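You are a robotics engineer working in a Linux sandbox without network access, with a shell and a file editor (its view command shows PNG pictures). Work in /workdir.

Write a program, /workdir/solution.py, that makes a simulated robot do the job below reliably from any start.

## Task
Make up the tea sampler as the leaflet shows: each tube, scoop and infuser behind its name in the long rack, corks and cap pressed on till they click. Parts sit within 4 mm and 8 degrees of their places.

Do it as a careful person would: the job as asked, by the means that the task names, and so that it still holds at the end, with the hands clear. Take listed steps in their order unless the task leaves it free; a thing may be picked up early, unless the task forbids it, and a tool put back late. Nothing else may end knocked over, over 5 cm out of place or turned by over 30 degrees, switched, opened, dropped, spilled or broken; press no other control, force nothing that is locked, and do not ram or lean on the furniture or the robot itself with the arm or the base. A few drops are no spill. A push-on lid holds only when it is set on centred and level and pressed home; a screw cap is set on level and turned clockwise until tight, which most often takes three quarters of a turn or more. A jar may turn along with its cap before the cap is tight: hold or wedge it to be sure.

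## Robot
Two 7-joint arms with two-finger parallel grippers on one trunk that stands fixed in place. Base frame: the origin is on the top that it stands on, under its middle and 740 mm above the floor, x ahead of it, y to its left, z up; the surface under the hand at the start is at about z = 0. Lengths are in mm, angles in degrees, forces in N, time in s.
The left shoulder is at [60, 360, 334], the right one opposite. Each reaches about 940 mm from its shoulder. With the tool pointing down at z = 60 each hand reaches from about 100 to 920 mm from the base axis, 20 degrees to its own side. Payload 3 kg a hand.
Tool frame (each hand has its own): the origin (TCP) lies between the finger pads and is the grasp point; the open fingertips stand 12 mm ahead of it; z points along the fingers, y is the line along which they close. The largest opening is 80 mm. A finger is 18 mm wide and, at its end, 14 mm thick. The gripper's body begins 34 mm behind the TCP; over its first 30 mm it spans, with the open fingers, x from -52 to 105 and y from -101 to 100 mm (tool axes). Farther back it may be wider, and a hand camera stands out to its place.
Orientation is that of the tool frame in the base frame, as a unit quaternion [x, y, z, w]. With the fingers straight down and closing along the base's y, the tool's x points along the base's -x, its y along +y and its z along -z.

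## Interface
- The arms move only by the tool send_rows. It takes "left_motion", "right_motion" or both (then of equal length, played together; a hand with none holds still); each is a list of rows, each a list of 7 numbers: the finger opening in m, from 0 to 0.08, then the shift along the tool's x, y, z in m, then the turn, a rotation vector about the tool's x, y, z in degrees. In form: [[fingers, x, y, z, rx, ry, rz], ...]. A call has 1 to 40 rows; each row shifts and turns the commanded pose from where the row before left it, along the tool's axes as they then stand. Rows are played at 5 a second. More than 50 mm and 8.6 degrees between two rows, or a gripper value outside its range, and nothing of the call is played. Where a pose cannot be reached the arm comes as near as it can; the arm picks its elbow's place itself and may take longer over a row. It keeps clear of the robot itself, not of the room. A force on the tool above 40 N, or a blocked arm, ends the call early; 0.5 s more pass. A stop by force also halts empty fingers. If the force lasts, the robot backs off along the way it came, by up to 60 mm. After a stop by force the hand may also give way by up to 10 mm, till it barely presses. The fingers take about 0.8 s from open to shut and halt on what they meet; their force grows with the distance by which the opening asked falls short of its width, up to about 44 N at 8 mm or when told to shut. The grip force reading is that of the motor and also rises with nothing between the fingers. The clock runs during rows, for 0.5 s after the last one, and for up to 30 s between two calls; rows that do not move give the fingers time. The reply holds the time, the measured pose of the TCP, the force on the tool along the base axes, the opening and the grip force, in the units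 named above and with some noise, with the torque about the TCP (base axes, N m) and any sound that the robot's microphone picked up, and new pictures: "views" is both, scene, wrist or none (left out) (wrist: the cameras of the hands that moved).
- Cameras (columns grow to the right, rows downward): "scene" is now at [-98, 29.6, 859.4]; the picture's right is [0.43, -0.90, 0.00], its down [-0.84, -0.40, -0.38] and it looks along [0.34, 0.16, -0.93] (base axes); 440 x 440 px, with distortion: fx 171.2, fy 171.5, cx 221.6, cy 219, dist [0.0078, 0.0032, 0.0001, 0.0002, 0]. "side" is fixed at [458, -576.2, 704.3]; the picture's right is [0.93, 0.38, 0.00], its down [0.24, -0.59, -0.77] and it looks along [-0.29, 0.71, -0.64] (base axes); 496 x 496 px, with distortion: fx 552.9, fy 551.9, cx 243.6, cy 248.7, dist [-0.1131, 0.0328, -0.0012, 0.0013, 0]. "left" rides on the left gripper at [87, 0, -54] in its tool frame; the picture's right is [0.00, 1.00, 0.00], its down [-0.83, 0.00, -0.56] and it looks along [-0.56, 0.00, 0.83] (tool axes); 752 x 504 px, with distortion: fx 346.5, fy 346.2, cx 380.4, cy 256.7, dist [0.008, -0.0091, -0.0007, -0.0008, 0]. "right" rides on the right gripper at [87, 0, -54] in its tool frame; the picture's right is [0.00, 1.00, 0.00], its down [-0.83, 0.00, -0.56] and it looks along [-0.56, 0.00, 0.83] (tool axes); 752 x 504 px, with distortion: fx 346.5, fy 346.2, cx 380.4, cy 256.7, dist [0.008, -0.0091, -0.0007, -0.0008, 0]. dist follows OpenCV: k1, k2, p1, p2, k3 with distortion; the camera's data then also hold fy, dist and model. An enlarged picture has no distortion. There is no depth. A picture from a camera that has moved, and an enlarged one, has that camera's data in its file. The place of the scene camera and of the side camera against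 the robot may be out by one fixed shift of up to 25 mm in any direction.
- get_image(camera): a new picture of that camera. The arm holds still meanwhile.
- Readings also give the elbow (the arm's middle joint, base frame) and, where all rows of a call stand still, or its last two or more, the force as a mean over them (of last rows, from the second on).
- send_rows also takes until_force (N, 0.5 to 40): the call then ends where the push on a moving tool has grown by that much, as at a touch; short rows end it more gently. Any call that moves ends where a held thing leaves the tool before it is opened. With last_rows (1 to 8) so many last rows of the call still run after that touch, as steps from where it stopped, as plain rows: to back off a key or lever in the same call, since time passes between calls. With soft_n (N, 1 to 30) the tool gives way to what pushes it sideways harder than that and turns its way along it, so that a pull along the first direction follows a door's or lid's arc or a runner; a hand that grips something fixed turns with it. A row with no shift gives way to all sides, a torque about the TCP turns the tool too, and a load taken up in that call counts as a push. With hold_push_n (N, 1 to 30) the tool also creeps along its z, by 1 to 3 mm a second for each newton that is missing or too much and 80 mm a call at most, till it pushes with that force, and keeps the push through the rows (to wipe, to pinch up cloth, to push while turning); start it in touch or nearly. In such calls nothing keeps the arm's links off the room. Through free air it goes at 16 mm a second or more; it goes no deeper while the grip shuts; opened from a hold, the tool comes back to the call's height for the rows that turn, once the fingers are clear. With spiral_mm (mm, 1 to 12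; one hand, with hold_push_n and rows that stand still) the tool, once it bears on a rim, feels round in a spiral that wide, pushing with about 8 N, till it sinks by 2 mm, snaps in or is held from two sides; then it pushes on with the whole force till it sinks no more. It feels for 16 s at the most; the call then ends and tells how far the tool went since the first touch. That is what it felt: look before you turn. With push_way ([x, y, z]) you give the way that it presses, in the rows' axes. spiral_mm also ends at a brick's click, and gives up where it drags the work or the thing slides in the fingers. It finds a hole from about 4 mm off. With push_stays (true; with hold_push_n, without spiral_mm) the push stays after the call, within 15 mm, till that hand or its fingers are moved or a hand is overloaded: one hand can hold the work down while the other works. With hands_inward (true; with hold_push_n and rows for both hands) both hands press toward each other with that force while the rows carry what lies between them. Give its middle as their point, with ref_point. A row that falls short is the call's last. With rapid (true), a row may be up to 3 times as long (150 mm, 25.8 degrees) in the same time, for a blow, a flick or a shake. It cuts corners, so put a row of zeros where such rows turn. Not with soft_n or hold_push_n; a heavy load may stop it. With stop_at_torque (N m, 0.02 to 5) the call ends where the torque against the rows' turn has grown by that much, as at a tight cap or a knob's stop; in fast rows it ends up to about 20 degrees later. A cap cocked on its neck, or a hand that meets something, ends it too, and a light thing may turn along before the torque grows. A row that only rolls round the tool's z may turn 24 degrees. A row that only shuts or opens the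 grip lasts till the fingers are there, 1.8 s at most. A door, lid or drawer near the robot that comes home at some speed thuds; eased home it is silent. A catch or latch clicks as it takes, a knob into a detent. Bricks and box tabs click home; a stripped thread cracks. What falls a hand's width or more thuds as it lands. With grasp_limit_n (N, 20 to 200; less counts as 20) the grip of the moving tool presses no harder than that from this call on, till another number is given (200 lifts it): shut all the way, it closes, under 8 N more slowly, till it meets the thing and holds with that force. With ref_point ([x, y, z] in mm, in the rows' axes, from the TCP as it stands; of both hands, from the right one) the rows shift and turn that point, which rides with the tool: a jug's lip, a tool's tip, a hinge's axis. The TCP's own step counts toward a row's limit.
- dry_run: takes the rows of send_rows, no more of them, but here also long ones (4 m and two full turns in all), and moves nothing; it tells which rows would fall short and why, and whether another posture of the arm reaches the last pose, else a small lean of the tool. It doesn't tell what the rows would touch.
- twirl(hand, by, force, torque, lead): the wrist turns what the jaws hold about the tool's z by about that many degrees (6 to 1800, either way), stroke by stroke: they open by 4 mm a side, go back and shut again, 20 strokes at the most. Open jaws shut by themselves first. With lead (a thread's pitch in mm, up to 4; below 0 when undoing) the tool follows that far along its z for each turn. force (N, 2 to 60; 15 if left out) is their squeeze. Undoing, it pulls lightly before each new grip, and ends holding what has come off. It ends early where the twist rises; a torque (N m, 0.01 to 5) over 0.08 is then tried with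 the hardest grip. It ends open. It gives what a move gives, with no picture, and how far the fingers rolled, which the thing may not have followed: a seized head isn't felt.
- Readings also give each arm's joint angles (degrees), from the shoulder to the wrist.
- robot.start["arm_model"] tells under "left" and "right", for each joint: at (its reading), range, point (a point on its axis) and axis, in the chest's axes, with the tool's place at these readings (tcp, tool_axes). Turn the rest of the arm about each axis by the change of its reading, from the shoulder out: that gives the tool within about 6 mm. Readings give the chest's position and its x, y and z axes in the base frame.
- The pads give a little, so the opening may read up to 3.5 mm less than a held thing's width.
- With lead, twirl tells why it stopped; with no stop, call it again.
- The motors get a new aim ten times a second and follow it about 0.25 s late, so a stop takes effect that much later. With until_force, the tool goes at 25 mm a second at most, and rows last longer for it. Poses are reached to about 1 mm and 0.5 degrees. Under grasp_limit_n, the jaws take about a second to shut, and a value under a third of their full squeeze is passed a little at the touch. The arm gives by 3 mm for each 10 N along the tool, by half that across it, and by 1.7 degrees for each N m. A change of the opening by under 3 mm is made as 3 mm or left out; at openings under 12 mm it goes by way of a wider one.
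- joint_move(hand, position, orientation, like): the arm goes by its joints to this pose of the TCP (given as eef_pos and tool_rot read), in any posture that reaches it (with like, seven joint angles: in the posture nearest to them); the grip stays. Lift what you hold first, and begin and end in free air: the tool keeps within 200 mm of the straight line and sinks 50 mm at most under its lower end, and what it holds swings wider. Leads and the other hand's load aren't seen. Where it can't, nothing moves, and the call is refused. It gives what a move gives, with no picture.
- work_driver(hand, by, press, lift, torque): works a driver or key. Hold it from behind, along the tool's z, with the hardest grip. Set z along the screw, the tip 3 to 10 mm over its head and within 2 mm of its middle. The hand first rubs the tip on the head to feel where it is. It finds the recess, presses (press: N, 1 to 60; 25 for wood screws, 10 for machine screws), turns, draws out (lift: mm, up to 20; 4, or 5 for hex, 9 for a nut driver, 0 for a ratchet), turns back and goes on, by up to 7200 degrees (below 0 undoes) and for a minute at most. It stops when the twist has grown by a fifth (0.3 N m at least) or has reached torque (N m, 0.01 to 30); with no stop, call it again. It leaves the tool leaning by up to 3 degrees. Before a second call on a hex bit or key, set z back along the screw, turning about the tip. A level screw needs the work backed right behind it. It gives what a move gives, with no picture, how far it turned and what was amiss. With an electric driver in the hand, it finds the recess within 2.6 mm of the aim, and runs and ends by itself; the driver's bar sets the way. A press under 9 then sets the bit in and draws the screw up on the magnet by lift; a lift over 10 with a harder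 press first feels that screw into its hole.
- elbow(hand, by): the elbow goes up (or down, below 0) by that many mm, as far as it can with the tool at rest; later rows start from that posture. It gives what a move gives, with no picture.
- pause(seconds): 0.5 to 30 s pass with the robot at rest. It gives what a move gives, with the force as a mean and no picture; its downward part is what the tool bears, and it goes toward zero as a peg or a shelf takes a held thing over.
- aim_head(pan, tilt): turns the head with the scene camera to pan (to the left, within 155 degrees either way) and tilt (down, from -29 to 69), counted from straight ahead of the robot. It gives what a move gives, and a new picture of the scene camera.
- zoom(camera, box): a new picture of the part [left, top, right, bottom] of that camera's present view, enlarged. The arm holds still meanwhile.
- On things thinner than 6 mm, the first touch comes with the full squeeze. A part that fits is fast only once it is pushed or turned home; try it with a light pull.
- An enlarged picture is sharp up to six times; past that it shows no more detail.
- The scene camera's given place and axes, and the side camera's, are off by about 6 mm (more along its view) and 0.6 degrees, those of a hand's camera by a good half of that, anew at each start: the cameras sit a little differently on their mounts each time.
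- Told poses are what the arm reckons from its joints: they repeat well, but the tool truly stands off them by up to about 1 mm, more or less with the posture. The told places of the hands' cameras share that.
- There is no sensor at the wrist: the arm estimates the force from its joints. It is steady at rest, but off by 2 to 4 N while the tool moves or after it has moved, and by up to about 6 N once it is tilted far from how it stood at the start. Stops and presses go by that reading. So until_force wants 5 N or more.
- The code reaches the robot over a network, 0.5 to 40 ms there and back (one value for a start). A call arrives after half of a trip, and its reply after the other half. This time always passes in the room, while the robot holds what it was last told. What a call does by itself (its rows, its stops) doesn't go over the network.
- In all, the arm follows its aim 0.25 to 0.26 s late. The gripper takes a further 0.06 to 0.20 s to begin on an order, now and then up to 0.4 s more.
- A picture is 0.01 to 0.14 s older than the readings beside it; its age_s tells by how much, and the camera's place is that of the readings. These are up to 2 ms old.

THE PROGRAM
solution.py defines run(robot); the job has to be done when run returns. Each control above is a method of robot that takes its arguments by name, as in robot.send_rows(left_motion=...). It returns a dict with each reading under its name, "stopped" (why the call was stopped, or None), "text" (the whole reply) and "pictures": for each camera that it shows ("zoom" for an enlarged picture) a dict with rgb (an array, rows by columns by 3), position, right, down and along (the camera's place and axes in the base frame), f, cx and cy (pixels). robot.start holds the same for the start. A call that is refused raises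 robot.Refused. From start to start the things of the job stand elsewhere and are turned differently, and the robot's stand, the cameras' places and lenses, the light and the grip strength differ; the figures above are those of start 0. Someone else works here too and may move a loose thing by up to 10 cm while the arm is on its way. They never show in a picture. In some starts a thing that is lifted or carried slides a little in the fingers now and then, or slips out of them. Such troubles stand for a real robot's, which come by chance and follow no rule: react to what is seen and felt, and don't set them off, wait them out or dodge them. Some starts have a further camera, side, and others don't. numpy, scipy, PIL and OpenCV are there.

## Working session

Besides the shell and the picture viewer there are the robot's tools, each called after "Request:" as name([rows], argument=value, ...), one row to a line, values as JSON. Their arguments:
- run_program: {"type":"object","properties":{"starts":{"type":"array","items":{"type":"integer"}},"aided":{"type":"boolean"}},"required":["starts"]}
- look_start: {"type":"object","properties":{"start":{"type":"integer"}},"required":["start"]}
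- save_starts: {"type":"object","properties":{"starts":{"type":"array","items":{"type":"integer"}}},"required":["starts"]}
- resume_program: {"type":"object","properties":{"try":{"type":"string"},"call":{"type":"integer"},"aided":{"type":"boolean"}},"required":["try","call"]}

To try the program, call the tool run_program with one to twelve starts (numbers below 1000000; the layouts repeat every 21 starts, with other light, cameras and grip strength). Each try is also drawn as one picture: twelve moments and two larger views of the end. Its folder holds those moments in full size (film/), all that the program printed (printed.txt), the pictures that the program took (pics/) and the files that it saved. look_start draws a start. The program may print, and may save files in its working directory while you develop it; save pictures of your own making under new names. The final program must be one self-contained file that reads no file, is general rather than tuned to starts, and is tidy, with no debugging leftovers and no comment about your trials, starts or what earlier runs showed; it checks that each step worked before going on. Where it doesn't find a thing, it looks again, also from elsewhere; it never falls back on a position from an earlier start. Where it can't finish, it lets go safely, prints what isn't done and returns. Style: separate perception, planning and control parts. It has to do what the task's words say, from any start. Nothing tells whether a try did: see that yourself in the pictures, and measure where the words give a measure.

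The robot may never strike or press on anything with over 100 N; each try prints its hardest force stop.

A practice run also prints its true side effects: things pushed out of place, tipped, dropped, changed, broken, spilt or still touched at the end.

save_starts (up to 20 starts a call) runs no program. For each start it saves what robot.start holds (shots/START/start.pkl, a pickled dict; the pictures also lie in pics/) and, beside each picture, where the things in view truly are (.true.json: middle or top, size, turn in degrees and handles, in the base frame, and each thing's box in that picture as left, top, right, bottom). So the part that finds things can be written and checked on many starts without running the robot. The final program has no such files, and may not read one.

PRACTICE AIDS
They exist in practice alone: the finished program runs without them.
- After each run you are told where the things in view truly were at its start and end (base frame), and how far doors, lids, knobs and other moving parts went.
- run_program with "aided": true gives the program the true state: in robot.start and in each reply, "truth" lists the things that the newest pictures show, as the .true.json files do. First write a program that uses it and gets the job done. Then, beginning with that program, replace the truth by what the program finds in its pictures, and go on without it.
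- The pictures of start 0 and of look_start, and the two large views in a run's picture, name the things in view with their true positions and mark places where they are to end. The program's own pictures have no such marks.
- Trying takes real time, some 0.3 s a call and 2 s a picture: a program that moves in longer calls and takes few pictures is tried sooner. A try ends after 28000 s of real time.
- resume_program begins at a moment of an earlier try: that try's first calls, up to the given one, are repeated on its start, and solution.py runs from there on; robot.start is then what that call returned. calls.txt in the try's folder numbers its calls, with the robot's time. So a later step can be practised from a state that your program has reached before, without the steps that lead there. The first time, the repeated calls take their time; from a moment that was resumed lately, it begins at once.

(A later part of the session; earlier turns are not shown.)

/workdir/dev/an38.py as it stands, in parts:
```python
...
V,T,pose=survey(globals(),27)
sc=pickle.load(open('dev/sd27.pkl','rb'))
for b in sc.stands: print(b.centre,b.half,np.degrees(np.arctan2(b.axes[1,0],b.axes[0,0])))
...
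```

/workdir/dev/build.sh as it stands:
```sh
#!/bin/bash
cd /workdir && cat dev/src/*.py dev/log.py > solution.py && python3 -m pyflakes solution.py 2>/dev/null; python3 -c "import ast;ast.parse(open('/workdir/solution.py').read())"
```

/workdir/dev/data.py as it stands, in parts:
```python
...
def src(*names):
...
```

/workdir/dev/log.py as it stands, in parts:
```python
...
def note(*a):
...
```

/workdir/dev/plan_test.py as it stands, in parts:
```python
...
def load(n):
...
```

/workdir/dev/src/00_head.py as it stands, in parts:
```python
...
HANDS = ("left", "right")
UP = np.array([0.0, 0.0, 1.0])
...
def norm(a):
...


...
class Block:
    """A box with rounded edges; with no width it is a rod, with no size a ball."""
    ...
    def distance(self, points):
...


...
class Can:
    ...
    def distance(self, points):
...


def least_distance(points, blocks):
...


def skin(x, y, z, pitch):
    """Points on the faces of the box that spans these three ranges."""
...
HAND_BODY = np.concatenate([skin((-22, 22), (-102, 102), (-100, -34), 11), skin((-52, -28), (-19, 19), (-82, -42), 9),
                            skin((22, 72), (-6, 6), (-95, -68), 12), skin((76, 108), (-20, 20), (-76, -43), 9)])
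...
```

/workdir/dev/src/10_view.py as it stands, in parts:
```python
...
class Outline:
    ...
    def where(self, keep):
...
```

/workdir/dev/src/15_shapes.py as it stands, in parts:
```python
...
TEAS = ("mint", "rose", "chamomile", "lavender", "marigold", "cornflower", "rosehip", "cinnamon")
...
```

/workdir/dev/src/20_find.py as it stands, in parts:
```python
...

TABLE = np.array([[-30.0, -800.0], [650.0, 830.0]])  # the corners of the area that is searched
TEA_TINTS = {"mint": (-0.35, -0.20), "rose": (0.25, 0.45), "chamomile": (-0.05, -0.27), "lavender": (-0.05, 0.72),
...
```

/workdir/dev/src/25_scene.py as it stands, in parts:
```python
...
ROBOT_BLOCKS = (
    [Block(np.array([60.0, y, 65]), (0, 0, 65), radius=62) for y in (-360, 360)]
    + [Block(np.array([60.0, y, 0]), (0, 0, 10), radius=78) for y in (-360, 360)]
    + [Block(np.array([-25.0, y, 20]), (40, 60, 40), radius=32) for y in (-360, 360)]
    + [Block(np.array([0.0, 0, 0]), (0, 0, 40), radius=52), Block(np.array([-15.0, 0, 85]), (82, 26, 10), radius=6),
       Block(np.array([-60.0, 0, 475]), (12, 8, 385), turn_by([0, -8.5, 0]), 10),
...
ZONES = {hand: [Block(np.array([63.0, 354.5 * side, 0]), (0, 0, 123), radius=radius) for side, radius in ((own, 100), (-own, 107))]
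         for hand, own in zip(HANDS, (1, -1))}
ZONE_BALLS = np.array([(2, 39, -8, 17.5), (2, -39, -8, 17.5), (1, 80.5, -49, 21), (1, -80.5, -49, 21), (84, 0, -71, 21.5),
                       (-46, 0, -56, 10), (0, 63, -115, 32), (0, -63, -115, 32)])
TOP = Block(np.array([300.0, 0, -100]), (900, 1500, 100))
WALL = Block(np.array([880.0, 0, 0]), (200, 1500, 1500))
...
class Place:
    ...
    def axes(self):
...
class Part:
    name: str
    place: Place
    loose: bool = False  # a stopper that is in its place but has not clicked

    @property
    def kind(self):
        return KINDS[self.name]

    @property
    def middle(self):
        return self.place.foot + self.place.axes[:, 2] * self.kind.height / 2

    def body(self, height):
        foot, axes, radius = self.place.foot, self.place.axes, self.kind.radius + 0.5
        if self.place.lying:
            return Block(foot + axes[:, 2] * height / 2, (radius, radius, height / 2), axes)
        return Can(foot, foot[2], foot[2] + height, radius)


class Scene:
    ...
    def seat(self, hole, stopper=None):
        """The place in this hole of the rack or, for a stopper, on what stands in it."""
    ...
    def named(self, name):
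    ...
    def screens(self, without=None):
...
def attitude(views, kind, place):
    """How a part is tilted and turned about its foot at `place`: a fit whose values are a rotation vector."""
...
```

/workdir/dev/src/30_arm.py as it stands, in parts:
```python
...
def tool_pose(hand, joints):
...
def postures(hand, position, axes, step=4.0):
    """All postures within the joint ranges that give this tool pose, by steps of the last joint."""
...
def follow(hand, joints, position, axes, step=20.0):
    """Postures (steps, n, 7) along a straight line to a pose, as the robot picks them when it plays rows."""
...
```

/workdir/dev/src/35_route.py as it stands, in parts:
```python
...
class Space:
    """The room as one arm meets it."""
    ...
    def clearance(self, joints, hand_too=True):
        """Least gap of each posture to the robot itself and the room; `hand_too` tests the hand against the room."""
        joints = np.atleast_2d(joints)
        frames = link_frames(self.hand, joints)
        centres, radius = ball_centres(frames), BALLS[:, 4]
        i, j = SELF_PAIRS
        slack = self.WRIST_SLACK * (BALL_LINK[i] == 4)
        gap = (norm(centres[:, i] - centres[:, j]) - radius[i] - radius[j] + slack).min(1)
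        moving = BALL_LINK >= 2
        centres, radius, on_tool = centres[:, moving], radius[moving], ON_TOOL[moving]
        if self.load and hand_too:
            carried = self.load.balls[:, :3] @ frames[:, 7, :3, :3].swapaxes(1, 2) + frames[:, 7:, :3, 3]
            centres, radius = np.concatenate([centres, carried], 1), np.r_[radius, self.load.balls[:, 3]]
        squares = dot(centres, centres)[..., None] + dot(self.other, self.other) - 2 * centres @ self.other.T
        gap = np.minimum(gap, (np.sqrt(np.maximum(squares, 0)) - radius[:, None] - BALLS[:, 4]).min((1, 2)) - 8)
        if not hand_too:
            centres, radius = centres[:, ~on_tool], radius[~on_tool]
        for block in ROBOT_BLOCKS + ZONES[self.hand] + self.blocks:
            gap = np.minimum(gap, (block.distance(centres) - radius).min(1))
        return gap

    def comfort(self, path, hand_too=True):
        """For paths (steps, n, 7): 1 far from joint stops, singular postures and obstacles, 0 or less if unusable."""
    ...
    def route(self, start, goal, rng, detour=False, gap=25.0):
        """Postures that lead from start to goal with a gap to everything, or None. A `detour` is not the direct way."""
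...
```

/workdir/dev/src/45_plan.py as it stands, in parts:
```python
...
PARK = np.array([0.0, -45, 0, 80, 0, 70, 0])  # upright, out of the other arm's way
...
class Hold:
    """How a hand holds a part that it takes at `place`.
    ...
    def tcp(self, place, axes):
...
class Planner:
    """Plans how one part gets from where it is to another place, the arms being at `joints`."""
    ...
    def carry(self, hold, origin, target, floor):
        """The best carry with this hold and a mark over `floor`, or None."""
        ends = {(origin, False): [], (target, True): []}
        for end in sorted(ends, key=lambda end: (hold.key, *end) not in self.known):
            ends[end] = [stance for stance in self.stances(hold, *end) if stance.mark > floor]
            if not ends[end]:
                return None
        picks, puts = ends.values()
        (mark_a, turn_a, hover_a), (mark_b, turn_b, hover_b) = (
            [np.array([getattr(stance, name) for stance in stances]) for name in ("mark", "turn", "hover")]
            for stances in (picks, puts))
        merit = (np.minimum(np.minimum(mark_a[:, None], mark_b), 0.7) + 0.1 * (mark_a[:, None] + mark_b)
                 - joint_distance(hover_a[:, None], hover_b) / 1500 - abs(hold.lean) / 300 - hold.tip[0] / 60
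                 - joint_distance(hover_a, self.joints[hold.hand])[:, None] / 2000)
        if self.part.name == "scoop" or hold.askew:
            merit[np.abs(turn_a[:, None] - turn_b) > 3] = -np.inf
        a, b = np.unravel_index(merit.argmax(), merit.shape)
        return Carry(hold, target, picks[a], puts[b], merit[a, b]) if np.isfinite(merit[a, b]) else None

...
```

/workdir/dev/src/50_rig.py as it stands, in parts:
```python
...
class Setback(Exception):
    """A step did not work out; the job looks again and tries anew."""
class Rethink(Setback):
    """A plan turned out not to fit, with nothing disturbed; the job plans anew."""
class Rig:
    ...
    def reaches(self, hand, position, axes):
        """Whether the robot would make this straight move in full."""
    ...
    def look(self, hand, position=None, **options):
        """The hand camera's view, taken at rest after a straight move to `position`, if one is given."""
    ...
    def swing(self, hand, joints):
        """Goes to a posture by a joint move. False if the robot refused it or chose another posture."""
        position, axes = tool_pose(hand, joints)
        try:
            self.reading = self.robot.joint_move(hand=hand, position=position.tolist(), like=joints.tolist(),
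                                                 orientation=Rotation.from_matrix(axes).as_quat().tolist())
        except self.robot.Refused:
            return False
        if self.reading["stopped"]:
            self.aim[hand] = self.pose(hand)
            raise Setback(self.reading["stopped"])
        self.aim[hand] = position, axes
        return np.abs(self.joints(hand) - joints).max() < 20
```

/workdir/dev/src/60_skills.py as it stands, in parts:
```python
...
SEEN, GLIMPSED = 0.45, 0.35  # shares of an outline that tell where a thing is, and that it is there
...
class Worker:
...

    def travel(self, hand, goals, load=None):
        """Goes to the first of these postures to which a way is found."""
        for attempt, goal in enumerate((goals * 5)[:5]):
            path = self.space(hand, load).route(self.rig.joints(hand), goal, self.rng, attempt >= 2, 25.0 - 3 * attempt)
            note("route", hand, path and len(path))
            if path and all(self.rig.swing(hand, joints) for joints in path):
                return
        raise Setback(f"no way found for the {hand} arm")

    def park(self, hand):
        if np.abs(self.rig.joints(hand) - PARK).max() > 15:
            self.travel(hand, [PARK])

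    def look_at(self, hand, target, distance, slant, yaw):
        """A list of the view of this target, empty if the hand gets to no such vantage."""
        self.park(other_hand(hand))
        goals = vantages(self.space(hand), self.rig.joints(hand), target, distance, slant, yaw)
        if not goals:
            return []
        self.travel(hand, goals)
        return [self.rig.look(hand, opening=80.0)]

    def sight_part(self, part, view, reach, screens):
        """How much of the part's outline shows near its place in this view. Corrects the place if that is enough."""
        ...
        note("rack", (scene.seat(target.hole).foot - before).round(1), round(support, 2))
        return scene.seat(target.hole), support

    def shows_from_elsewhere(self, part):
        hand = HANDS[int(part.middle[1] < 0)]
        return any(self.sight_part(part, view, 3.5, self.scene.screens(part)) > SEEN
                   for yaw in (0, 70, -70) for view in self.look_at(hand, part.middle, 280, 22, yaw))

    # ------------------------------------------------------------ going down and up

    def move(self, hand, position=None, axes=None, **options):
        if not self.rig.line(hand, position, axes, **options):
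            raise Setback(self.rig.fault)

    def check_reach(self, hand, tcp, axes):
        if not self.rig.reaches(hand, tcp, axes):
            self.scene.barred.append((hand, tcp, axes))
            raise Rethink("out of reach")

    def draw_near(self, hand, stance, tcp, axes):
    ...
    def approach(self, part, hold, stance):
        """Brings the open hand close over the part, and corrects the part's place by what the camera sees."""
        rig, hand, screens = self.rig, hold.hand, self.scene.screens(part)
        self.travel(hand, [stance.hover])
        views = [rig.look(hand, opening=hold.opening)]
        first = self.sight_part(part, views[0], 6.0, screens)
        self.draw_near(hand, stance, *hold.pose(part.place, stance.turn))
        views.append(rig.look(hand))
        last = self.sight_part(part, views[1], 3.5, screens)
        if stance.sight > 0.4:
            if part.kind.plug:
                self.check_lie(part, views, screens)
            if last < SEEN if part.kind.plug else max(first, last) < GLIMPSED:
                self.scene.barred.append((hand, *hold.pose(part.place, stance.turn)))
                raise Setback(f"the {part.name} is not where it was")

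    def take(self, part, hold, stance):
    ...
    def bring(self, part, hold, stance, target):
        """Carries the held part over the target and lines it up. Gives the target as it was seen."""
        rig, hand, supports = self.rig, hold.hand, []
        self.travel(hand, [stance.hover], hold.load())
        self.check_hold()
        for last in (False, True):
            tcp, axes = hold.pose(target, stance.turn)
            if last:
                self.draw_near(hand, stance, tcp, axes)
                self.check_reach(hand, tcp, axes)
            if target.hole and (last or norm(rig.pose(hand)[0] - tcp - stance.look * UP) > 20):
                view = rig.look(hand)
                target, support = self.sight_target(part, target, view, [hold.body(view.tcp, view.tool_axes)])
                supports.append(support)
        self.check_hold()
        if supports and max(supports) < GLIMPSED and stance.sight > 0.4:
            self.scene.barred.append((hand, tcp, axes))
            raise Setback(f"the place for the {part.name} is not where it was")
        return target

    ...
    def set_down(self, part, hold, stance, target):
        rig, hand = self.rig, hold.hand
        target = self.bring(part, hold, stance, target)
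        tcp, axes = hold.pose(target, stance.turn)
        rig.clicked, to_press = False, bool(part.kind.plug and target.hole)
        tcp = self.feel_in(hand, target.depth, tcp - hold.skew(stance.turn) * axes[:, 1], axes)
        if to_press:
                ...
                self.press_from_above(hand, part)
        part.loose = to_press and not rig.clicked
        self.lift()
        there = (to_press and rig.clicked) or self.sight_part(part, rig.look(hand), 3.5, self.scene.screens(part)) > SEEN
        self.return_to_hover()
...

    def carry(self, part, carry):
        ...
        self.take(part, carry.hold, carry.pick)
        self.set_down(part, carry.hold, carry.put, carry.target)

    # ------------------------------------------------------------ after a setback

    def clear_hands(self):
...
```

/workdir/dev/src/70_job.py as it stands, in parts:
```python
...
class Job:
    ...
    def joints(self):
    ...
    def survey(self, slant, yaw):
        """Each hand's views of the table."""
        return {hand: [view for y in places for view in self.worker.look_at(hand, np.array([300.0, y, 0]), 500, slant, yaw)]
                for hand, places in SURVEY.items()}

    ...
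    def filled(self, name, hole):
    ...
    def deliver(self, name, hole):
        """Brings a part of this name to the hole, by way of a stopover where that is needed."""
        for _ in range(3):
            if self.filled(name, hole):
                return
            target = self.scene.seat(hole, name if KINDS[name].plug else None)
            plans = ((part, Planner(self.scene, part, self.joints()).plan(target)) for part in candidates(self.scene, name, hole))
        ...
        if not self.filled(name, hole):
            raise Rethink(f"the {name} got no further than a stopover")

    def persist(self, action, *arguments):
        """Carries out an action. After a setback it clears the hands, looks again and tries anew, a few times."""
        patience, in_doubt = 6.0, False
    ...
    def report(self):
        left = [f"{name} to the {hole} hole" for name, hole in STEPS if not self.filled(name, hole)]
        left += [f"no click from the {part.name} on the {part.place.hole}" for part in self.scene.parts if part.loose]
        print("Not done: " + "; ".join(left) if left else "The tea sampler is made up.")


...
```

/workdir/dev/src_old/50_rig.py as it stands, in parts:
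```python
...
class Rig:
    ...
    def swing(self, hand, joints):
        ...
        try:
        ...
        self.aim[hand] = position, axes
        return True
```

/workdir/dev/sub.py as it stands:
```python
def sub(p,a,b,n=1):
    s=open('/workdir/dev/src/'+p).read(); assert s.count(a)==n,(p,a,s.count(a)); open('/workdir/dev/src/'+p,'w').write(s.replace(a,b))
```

View /workdir/v/a.png

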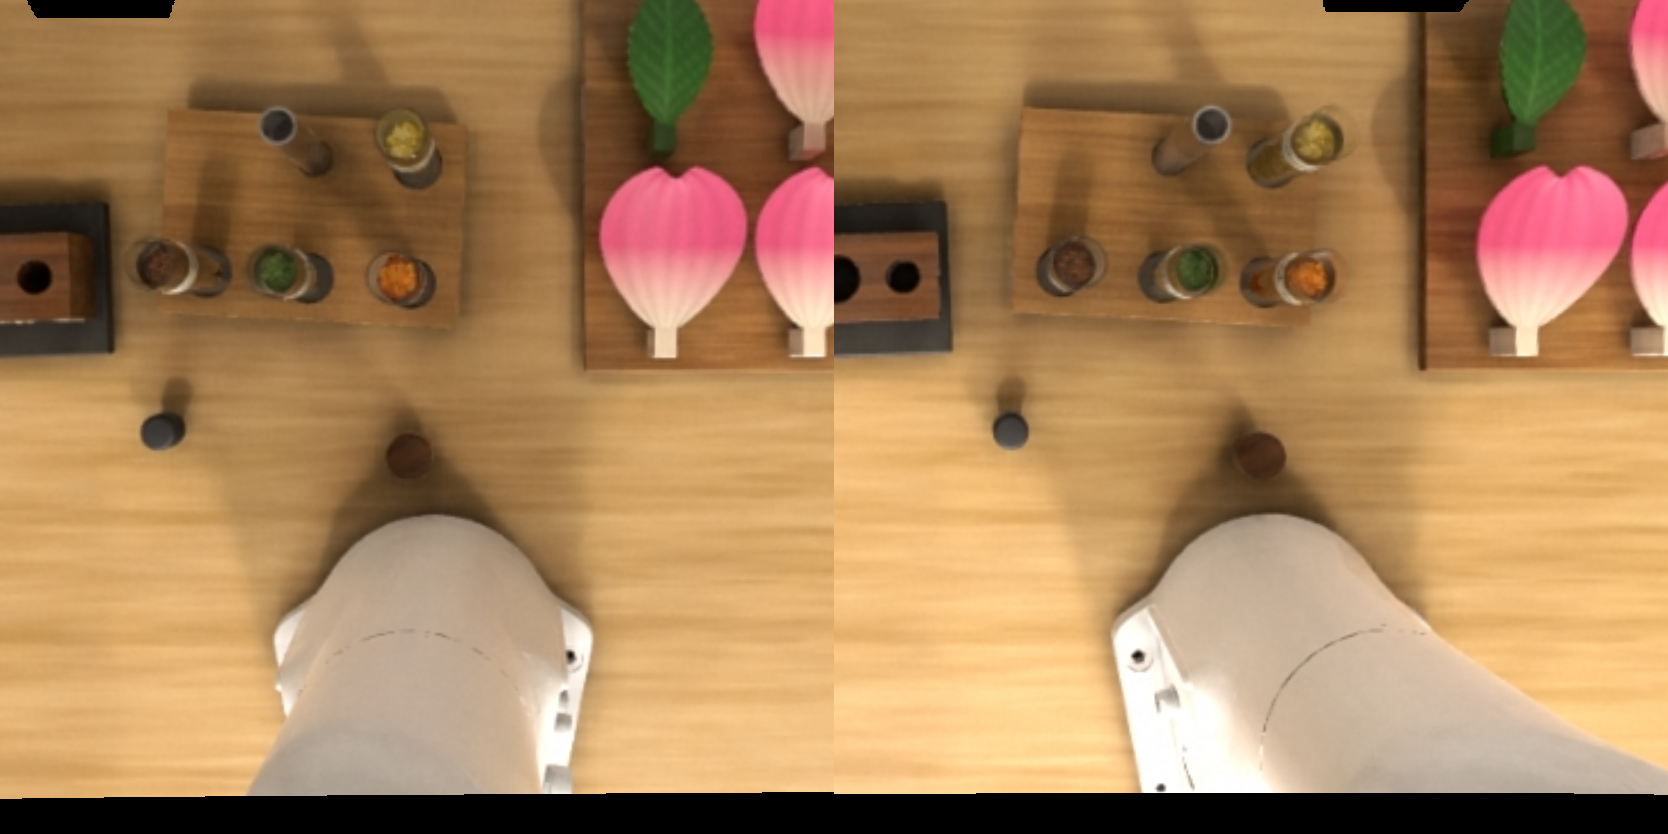

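```bash
cd /workdir && cat > dev/why5.py <<'E'
import sys,time; sys.path.insert(0,'dev')
from data import *
exec(src()); np.set_printoptions(precision=1,suppress=True,linewidth=200)
sc=pickle.load(open('dev/sd27.pkl','rb')); sc.barred=[]
for t in TEAS: sc.named(t)[0].place=sc.seat(t)
p=min(sc.named('cork'),key=lambda p:p.middle[1])
P=Planner(sc,p,{h:PARK for h in HANDS}); solids=[b for b in P.solids if b.distance(p.middle)<260]
for hand in HANDS:
  for tip in ((0,0),(3,6),(6,3),(8,0),(10,-3)):
    R=[]
    for l in range(-80,81,2):
        H=Hold(hand,p.kind,p.place,l,False,tip); T=np.arange(-180,180,3.); A=np.array([H.axes(p.place,t) for t in T]); tcp=H.tcp(p.place,A)
        B=HAND_BODY@A.swapaxes(1,2)+tcp[:,None]; Z=ZONE_BALLS[:,:3]@A.swapaxes(1,2)+tcp[:,None]
        zz=ZONES[hand][hand=='left'].distance(Z)-ZONE_BALLS[:,3]
        g=np.c_[zz.min(1),least_distance(B,solids),least_distance(B,[sc.ground])]
        m=np.minimum(g[:,0],g[:,1:].min(1)-1)
        for i in np.argsort(-m)[:4]:
            if m[i]<-12: continue
            Q=postures(hand,tcp[i],A[i]); c=-9; 
            if len(Q):
                cs=Space(hand,PARK,P.solids).comfort(Q[None],False); c=cs.max(); q=Q[cs.argmax()]
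                R.append((round(m[i],1),l,T[i],g[i],zz[i].argmin(),round(c,2),q.round()))
    print(hand,tip)
    for r in sorted(R,key=lambda r:-r[0])[:2]+sorted([r for r in R if r[5]>0],key=lambda r:-r[0])[:2]: print('   ',*r)
E
OMP_NUM_THREADS=1 python3 dev/why5.py
```

```text
left (0, 0)
    -8.6 -60 0.0 [-6.8 -7.6  2.5] 1 -0.1 [ 89.  89. -57.  45. 109. 110.  48.]
    -8.6 -56 3.0 [-8.6 -5.   5. ] 4 -0.12 [ 98.  92. -70.  56. 121. 112.  48.]
    -8.6 -56 0.0 [-8.6 -5.   2.5] 4 0.07 [-85. -93. 110.  51. 120. 113.  48.]
    -8.9 -58 -3.0 [-8.9 -7.5  0. ] 1 0.16 [ 81.  84. -35.  39.  84. 102.  48.]
left (3, 6)
    -4.9 -56 3.0 [-4.9 -3.5  5. ] 4 -0.01 [50. 75. 34. 59. 19. 73. 60.]
    -4.9 -56 6.0 [-4.9 -3.5  7.5] 4 -0.17 [55. 70. 24. 63. 32. 71. 56.]
    -4.9 -56 0.0 [-4.9 -3.5  2.5] 4 0.17 [57. 75. 23. 53. 28. 80. 56.]
    -5.6 -58 0.0 [-4.1 -4.6  2.5] 1 0.06 [ 75.  76. -14.  48.  65.  93.  48.]
left (6, 3)
    -6.0 -54 3.0 [-6.  -3.6  5. ] 4 0.05 [-141.  -86. -122.   60.  -11.   71.   72.]
    -6.1 -54 6.0 [-6.1 -3.6  7.5] 4 -0.1 [38. 83. 55. 65. -6. 66. 72.]
    -6.0 -54 3.0 [-6.  -3.6  5. ] 4 0.05 [-141.  -86. -122.   60.  -11.   71.   72.]
    -6.1 -54 0.0 [-6.1 -3.6  2.5] 4 0.22 [51. 77. 34. 55. 16. 76. 60.]
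left (8, 0)
    -7.6 -54 9.0 [-4.5 -6.6 10. ] 4 -0.3 [ 32.  91.  66.  68. -21.  64.  80.]
    -7.6 -54 6.0 [-4.4 -6.6  7.5] 4 -0.18 [56. 70. 22. 63. 32. 71. 56.]
    -7.6 -54 0.0 [-4.4 -6.6  2.5] 4 0.17 [-123.  -75. -157.   53.   28.   79.   56.]
    -8.2 -52 3.0 [-8.2 -5.   5. ] 4 0.11 [74. 70. -9. 58. 58. 83. 48.]
left (10, -3)
    -7.8 -52 -3.0 [-6.6 -6.8  0. ] 4 0.41 [58. 77. 22. 48. 25. 82. 56.]
    -7.8 -52 -6.0 [-6.7 -6.8  0.6] 4 0.29 [51. 88. 50. 40. -6. 86. 64.]
    -7.8 -52 -3.0 [-6.6 -6.8  0. ] 4 0.41 [58. 77. 22. 48. 25. 82. 56.]
    -7.8 -52 -6.0 [-6.7 -6.8  0.6] 4 0.29 [51. 88. 50. 40. -6. 86. 64.]
right (0, 0)
    -5.4 -54 3.0 [-5.4 -3.   5. ] 4 0.02 [ -7.  18.   9. 167.  -4.  49.   4.]
    -5.4 -54 6.0 [-5.4 -3.5  7.5] 4 -0.13 [-36.  23.  32. 166. -21.  52.  16.]
    -5.4 -54 3.0 [-5.4 -3.   5. ] 4 0.02 [ -7.  18.   9. 167.  -4.  49.   4.]
    -5.4 -54 0.0 [-5.4 -2.4  2.9] 4 0.19 [  2.  18.   1. 167.   3.  49.   0.]
right (3, 6)
    -1.6 -54 0.0 [-1.6 -0.6  2.7] 4 0.29 [-85.  52.  59. 162. -53.  75.  44.]
    -1.6 -54 3.0 [-1.6 -0.6  5.1] 4 0.13 [ -8.  17.  10. 167.  -4.  51.   4.]
    -1.6 -54 0.0 [-1.6 -0.6  2.7] 4 0.29 [-85.  52.  59. 162. -53.  75.  44.]
    -1.6 -54 3.0 [-1.6 -0.6  5.1] 4 0.13 [ -8.  17.  10. 167.  -4.  51.   4.]
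right (6, 3)
    -2.9 -52 -3.0 [-2.9 -1.4  2.5] 4 0.52 [-103.   78.   62.  160.  -69.   97.   56.]
    -3.2 -52 -6.0 [-2.9 -2.2  5. ] 4 0.71 [  76.  -75. -119.  161.  -67.   94.   56.]
    -2.9 -52 -3.0 [-2.9 -1.4  2.5] 4 0.52 [-103.   78.   62.  160.  -69.   97.   56.]
    -3.2 -52 -6.0 [-2.9 -2.2  5. ] 4 0.71 [  76.  -75. -119.  161.  -67.   94.   56.]
right (8, 0)
    -4.8 -52 -3.0 [-1.3 -3.8  0. ] 4 0.46 [ 123.  -27. -137.  166.  -28.   53.   24.]
    -4.8 -52 24.0 [-3.9 -3.8 26.1] 0 -0.19 [  87.  -92. -118.  159.  -78.  118.   52.]
    -4.8 -52 -3.0 [-1.3 -3.8  0. ] 4 0.46 [ 123.  -27. -137.  166.  -28.   53.   24.]
    -5.0 -50 -3.0 [-5.  -3.7  0. ] 4 0.57 [-98. -41. 123. 164.  53.  67. -36.]
right (10, -3)
    -5.2 -50 27.0 [-4.2 -4.2 30.5] 0 -0.02 [-86.  80.  63. 161. -76. 106.  48.]
    -5.6 34 156.0 [-5.6 -3.6 25.1] 0 0.21 [-37.  41.  29. 150. 160. -29.  36.]
    -5.6 34 156.0 [-5.6 -3.6 25.1] 0 0.21 [-37.  41.  29. 150. 160. -29.  36.]
    -5.7 36 156.0 [-5.4 -4.7 25.1] 0 0.07 [  -7.   39.   -8.  148. -160.  -31.  -12.]
```

```bash
cd /workdir && cat > dev/why5.py <<'E'
import sys,time; sys.path.insert(0,'dev')
from data import *
exec(src()); np.set_printoptions(precision=1,suppress=True,linewidth=200)
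sc=pickle.load(open('dev/sd27.pkl','rb')); sc.barred=[]
for t in TEAS: sc.named(t)[0].place=sc.seat(t)
p=min(sc.named('cork'),key=lambda p:p.middle[1])
P=Planner(sc,p,{h:PARK for h in HANDS}); solids=[b for b in P.solids if b.distance(p.middle)<260]
BODY=np.concatenate([HAND_BODY,skin((-52, -28), (-19, 19), (-82, -42), 3)])
for hand in HANDS[1:]:
 for side in (-21,21):
  for tip in ((0,0),(4,3),(3,6),(8,-3)):
    R=[]
    for l in range(-70,60,5):
        H=Hold(hand,p.kind,p.place,l,False,tip); T=np.arange(-180,180,3.); A=np.array([H.axes(p.place,t) for t in T]); tcp=H.tcp(p.place,A)+side*A[:,:,1]
        B=BODY@A.swapaxes(1,2)+tcp[:,None]; Z=ZONE_BALLS[:,:3]@A.swapaxes(1,2)+tcp[:,None]
        zz=ZONES[hand][hand=='left'].distance(Z)-ZONE_BALLS[:,3]
        g=np.c_[zz.min(1),least_distance(B,solids),least_distance(B,[sc.ground])]
        m=np.minimum(g[:,0],g[:,1:].min(1)-1)
        for i in np.argsort(-m)[:4]:
            if m[i]<-12: continue
            Q=postures(hand,tcp[i],A[i]); c=-9; 
            if len(Q):
                cs=Space(hand,PARK,P.solids).comfort(Q[None],False); c=cs.max(); q=Q[cs.argmax()]
                R.append((round(m[i],1),l,T[i],g[i],zz[i].argmin(),round(c,2),q.round()))
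    print(hand,side,tip)
    for r in sorted(R,key=lambda r:-r[0])[:1]+sorted([r for r in R if r[5]>0],key=lambda r:-r[0])[:2]: print('   ',*r)
E
OMP_NUM_THREADS=1 python3 dev/why5.py
```

```text
right -21 (0, 0)
    -5.4 -55 -6.0 [-4.9 -4.4  2.5] 4 0.73 [-111.   84.   60.  159.  -71.  106.   56.]
    -5.4 -55 -6.0 [-4.9 -4.4  2.5] 4 0.73 [-111.   84.   60.  159.  -71.  106.   56.]
    -5.6 -55 -3.0 [-3.8 -4.6  0.4] 4 0.76 [-103.   74.   60.  159.  -67.   97.   52.]
right -21 (4, 3)
    -2.3 -65 -15.0 [-2.3 -1.2  1.3] 1 0.48 [  73.  -78. -123.  153.  -59.  101.   56.]
    -2.3 -65 -15.0 [-2.3 -1.2  1.3] 1 0.48 [  73.  -78. -123.  153.  -59.  101.   56.]
    -2.7 -60 -15.0 [-2.7 -1.1  4.1] 1 0.77 [-72.  35.  44. 162. -31.  62.  28.]
right -21 (3, 6)
    -3.2 -65 -15.0 [-3.2 -1.1  2.5] 1 0.56 [  73.  -78. -123.  154.  -59.  101.   56.]
    -3.2 -65 -15.0 [-3.2 -1.1  2.5] 1 0.56 [  73.  -78. -123.  154.  -59.  101.   56.]
    -3.3 -55 -9.0 [-2.2 -2.3  8.1] 4 0.74 [  68.  -81. -119.  159.  -68.  103.   56.]
right -21 (8, -3)
    -2.1 -55 -15.0 [-0.6 -1.1  3.7] 4 0.89 [-112.   78.   59.  159.  -67.   97.   56.]
    -2.1 -55 -15.0 [-0.6 -1.1  3.7] 4 0.89 [-112.   78.   59.  159.  -67.   97.   56.]
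    -2.2 -60 -18.0 [-1.7 -1.2  2.7] 1 0.69 [-33.  24.  16. 162.  -5.  55.   8.]
right 21 (0, 0)
    -4.6 -55 12.0 [-4.6 -3.5 31.5] 4 -0.48 [-18.  21.  25. 166. -14.  51.  12.]
    -7.6 -50 -6.0 [-7.6 -2.  19.1] 4 0.35 [-129.  -21.  145.  168.   33.   51.  -16.]
    -7.7 -50 -9.0 [-7.7 -2.  17.7] 1 0.5 [  69.  -90. -121.  162.  -75.  104.   64.]
right 21 (4, 3)
    -3.2 -55 18.0 [-2.4 -2.2 38.5] 4 -0.31 [ 41.  19. -18. 166.  10.  52.  -8.]
    -3.5 -50 -6.0 [-3.5 -2.  19.1] 4 0.39 [ 104.  -39. -124.  166.  -43.   58.   40.]
    -4.1 -50 -9.0 [-3.7 -3.1 18.1] 1 0.49 [-111.  -28.  130.  166.   45.   60.  -24.]
right 21 (3, 6)
    -1.9 -55 15.0 [-1.9 -0.6 35.1] 4 -0.3 [ 113.  -47. -123.  162.  -50.   73.   40.]
    -4.0 -50 -6.0 [-4.  -0.1 20.7] 4 0.43 [ 79.  33. -55. 166.  49.  64. -28.]
    -4.7 -50 -9.0 [-4.7 -0.6 19.7] 1 0.52 [-95. -40. 121. 165.  56.  71. -32.]
right 21 (8, -3)
    -4.8 20 -150.0 [-4.8  1.8 16.1] 1 0.52 [  9.  27.  13. 159. 148. -16.  24.]
    -4.8 20 -150.0 [-4.8  1.8 16.1] 1 0.52 [  9.  27.  13. 159. 148. -16.  24.]
    -4.9 -55 27.0 [-4.4 -3.9 46.5] 0 0.02 [ 114.  -59. -122.  160.  -61.   84.   44.]
```

```bash
cd /workdir && python3 - <<'E'
import sys; sys.path.insert(0,'dev')
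from sub import sub
sub('20_find.py','TABLE = np.array([[-30.0, -800.0]','TABLE = np.array([[-110.0, -800.0]')
sub('25_scene.py','''TOP = Block(''','''BEHIND_MAST = Block(np.array([-560.0, 0, 500]), (500, 1, 800))  # no arm reaches round the back of the mast
TOP = Block(''')
sub('35_route.py','ROBOT_BLOCKS + ZONES[self.hand] + self.blocks','[*ROBOT_BLOCKS, *ZONES[self.hand], BEHIND_MAST, *self.blocks]')
sub('50_rig.py','''        """Goes to a posture by a joint move. False if the robot refused it or chose another posture."""''','''        """Goes to a posture, or the robot's nearest one, by a joint move. False if the robot refused it."""''')
sub('50_rig.py','''        return np.abs(self.joints(hand) - joints).max() < 20
''','''        return True
''')
sub('60_skills.py','''    def travel(self, hand, goals, load=None):
        """Goes to the first of these postures to which a way is found."""
        for attempt, goal in enumerate((goals * 5)[:5]):
            path = self.space(hand, load).route(self.rig.joints(hand), goal, self.rng, attempt >= 2, 25.0 - 3 * attempt)
            note("route", hand, path and len(path))
            if path and all(self.rig.swing(hand, joints) for joints in path):
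                return
        raise Setback(f"no way found for the {hand} arm")

    def park(self, hand):
        if np.abs(self.rig.joints(hand) - PARK).max() > 15:
            self.travel(hand, [PARK])
''','''    def step_to(self, space, joints):
        """One leg of a route, by a joint move or else straight. True if it ends in about this posture."""
        rig, hand = self.rig, space.hand
        pose = tool_pose(hand, joints)
        if not rig.swing(hand, joints) and space.comfort(follow(hand, rig.joints(hand), *pose))[0] > 0:
            self.move(hand, *pose, step=30.0)
        return np.abs(rig.joints(hand) - joints).max() < 20 and norm(rig.pose(hand)[0] - pose[0]) < 10

    def travel(self, hand, goals, load=None):
        """Goes to the first of these postures to which a way is found. False if there is none."""
        space = self.space(hand, load)
        for attempt, goal in enumerate((goals * 6)[:6]):
            path = space.route(self.rig.joints(hand), goal, self.rng, attempt >= 3, 25.0 - 2.5 * attempt)
            note("route", hand, path and len(path))
            if path and all(self.step_to(space, joints) for joints in path):
                return True
        return False

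    def park(self, hand):
        if np.abs(self.rig.joints(hand) - PARK).max() > 15 and not self.travel(hand, [PARK]):
            raise Setback(f"the {hand} arm finds no way back")
''')
sub('60_skills.py','''        if not goals:
            return []
        self.travel(hand, goals)
        return [self.rig.look(hand, opening=80.0)]
''','''        return [self.rig.look(hand, opening=80.0)] if self.travel(hand, goals) else []
''')
sub('60_skills.py','''    def check_reach(self, hand, tcp, axes):
        if not self.rig.reaches(hand, tcp, axes):
            self.scene.barred.append((hand, tcp, axes))
            raise Rethink("out of reach")
''','''    def bar(self, hand, tcp, axes, setback):
        """Gives up a pose for good."""
        self.scene.barred.append((hand, tcp, axes))
        raise setback

    def check_reach(self, hand, tcp, axes):
        if not self.rig.reaches(hand, tcp, axes):
            self.bar(hand, tcp, axes, Rethink("out of reach"))

    def hover(self, hold, stance, place, load=None):
        if not self.travel(hold.hand, [stance.hover], load):
            self.bar(hold.hand, *hold.pose(place, stance.turn), Rethink("no way there"))
''')
sub('60_skills.py','''        self.travel(hand, [stance.hover])
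        views''','''        self.hover(hold, stance, part.place)
        views''')
sub('60_skills.py','''                self.scene.barred.append((hand, *hold.pose(part.place, stance.turn)))
                raise Setback(f"the {part.name} is not where it was")
''','''                self.bar(hand, *hold.pose(part.place, stance.turn), Setback(f"the {part.name} is not where it was"))
''')
sub('60_skills.py','''        self.travel(hand, [stance.hover], hold.load())
''','''        self.hover(hold, stance, target, hold.load())
''')
sub('60_skills.py','''            self.scene.barred.append((hand, tcp, axes))
            raise Setback(f"the place for the {part.name} is not where it was")
''','''            self.bar(hand, tcp, axes, Setback(f"the place for the {part.name} is not where it was"))
''')
sub('60_skills.py','''    # ------------------------------------------------------------ going down and up
''','''    def sits_true(self, part):
        """Whether a part in the rack faces the right way and stands upright. Takes note of how it is turned."""
        seat = self.scene.seat(part.place.hole)
        hand = HANDS[int(seat.foot[1] < 0)]
        views = [view for swing in (-25, 25)
                 for view in self.look_at(hand, seat.foot + 100 * UP, 200, 35, seat.yaw + 180 + swing)]
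        fit = views and attitude(views, part.kind, seat)
        note("attitude", fit and (fit.values.round(1), round(fit.support, 2)))
        if not fit or fit.support < SEEN:
            return True
        part.place = replace(seat, yaw=seat.yaw + fit.values[2])
        return norm(fit.values) < 5.5

    # ------------------------------------------------------------ going down and up
''')
sub('25_scene.py','''    loose: bool = False  # a stopper that is in its place but has not clicked''','''    flaw: str = None  # what is amiss with it though it is in its place''')
sub('60_skills.py','''part.loose = to_press and not rig.clicked''','''part.flaw = "has not clicked" if to_press and not rig.clicked else None''')
sub('70_job.py','''        left += [f"no click from the {part.name} on the {part.place.hole}" for part in self.scene.parts if part.loose]''',
'''        left += [f"the {part.name} at the {part.place.hole} hole {part.flaw}" for part in self.scene.parts if part.flaw]''')
sub('70_job.py','''        for _ in range(3):
            if self.filled(name, hole):
                return
''','''        for _ in range(4):
            part = self.filled(name, hole)
            if part and (name != "scoop" or self.worker.sits_true(part)):
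                return
''')
sub('70_job.py','''            raise Rethink(f"the {name} got no further than a stopover")
''','''            raise Rethink(f"the {name} got no further than a stopover")
        if name == "scoop" and not self.worker.sits_true(self.filled(name, hole)):
            self.filled(name, hole).flaw = "sits askew"
''')
sub('70_job.py','np.array([300.0, y, 0])','np.array([285.0, y, 0])')
sub('45_plan.py','''            merit[np.abs(turn_a[:, None] - turn_b) > 3] = -np.inf
''','''            twist = np.abs(turn_a[:, None] - turn_b)
            merit = np.where(twist > 3, -np.inf, merit - twist / 30)
''')
E
dev/build.sh
```

```text
(no output)
```

```bash
cd /workdir && python3 - <<'E'
import sys; sys.path.insert(0,'dev')
from sub import sub
sub('70_job.py','''            if part and (name != "scoop" or self.worker.sits_true(part)):
''','''            if part and (part.kind.plug or not part.flaw):
''')
sub('70_job.py','''        if name == "scoop" and not self.worker.sits_true(self.filled(name, hole)):
            self.filled(name, hole).flaw = "sits askew"
''','')
sub('60_skills.py','''    def sits_true(self, part):
        """Whether a part in the rack faces the right way and stands upright. Takes note of how it is turned."""
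''','''    def check_attitude(self, part):
        """Takes note of how a part in the rack is turned, and of a flaw if it leans or faces amiss."""
''')
sub('60_skills.py','''        if not fit or fit.support < SEEN:
            return True
        part.place = replace(seat, yaw=seat.yaw + fit.values[2])
        return norm(fit.values) < 5.5
''','''        if fit and fit.support > SEEN and norm(fit.values) > 5.5:
            part.place, part.flaw = replace(seat, yaw=seat.yaw + fit.values[2]), "sits askew"
''')
sub('60_skills.py','''        self.set_down(part, carry.hold, carry.put, carry.target)
''','''        self.set_down(part, carry.hold, carry.put, carry.target)
        if part.name == "scoop" and part.place.hole:
            self.check_attitude(part)
''')
sub('60_skills.py','self.sight_part(part, view, 3.5, self.scene.screens(part)) > SEEN','self.sight_part(part, view, 6.0, self.scene.screens(part)) > SEEN')
sub('60_skills.py','self.sight_part(part, rig.look(hand), 3.5, self.scene.screens(part))','self.sight_part(part, rig.look(hand), 5.0, self.scene.screens(part))')
E
dev/build.sh
```

```text
(no output)
```

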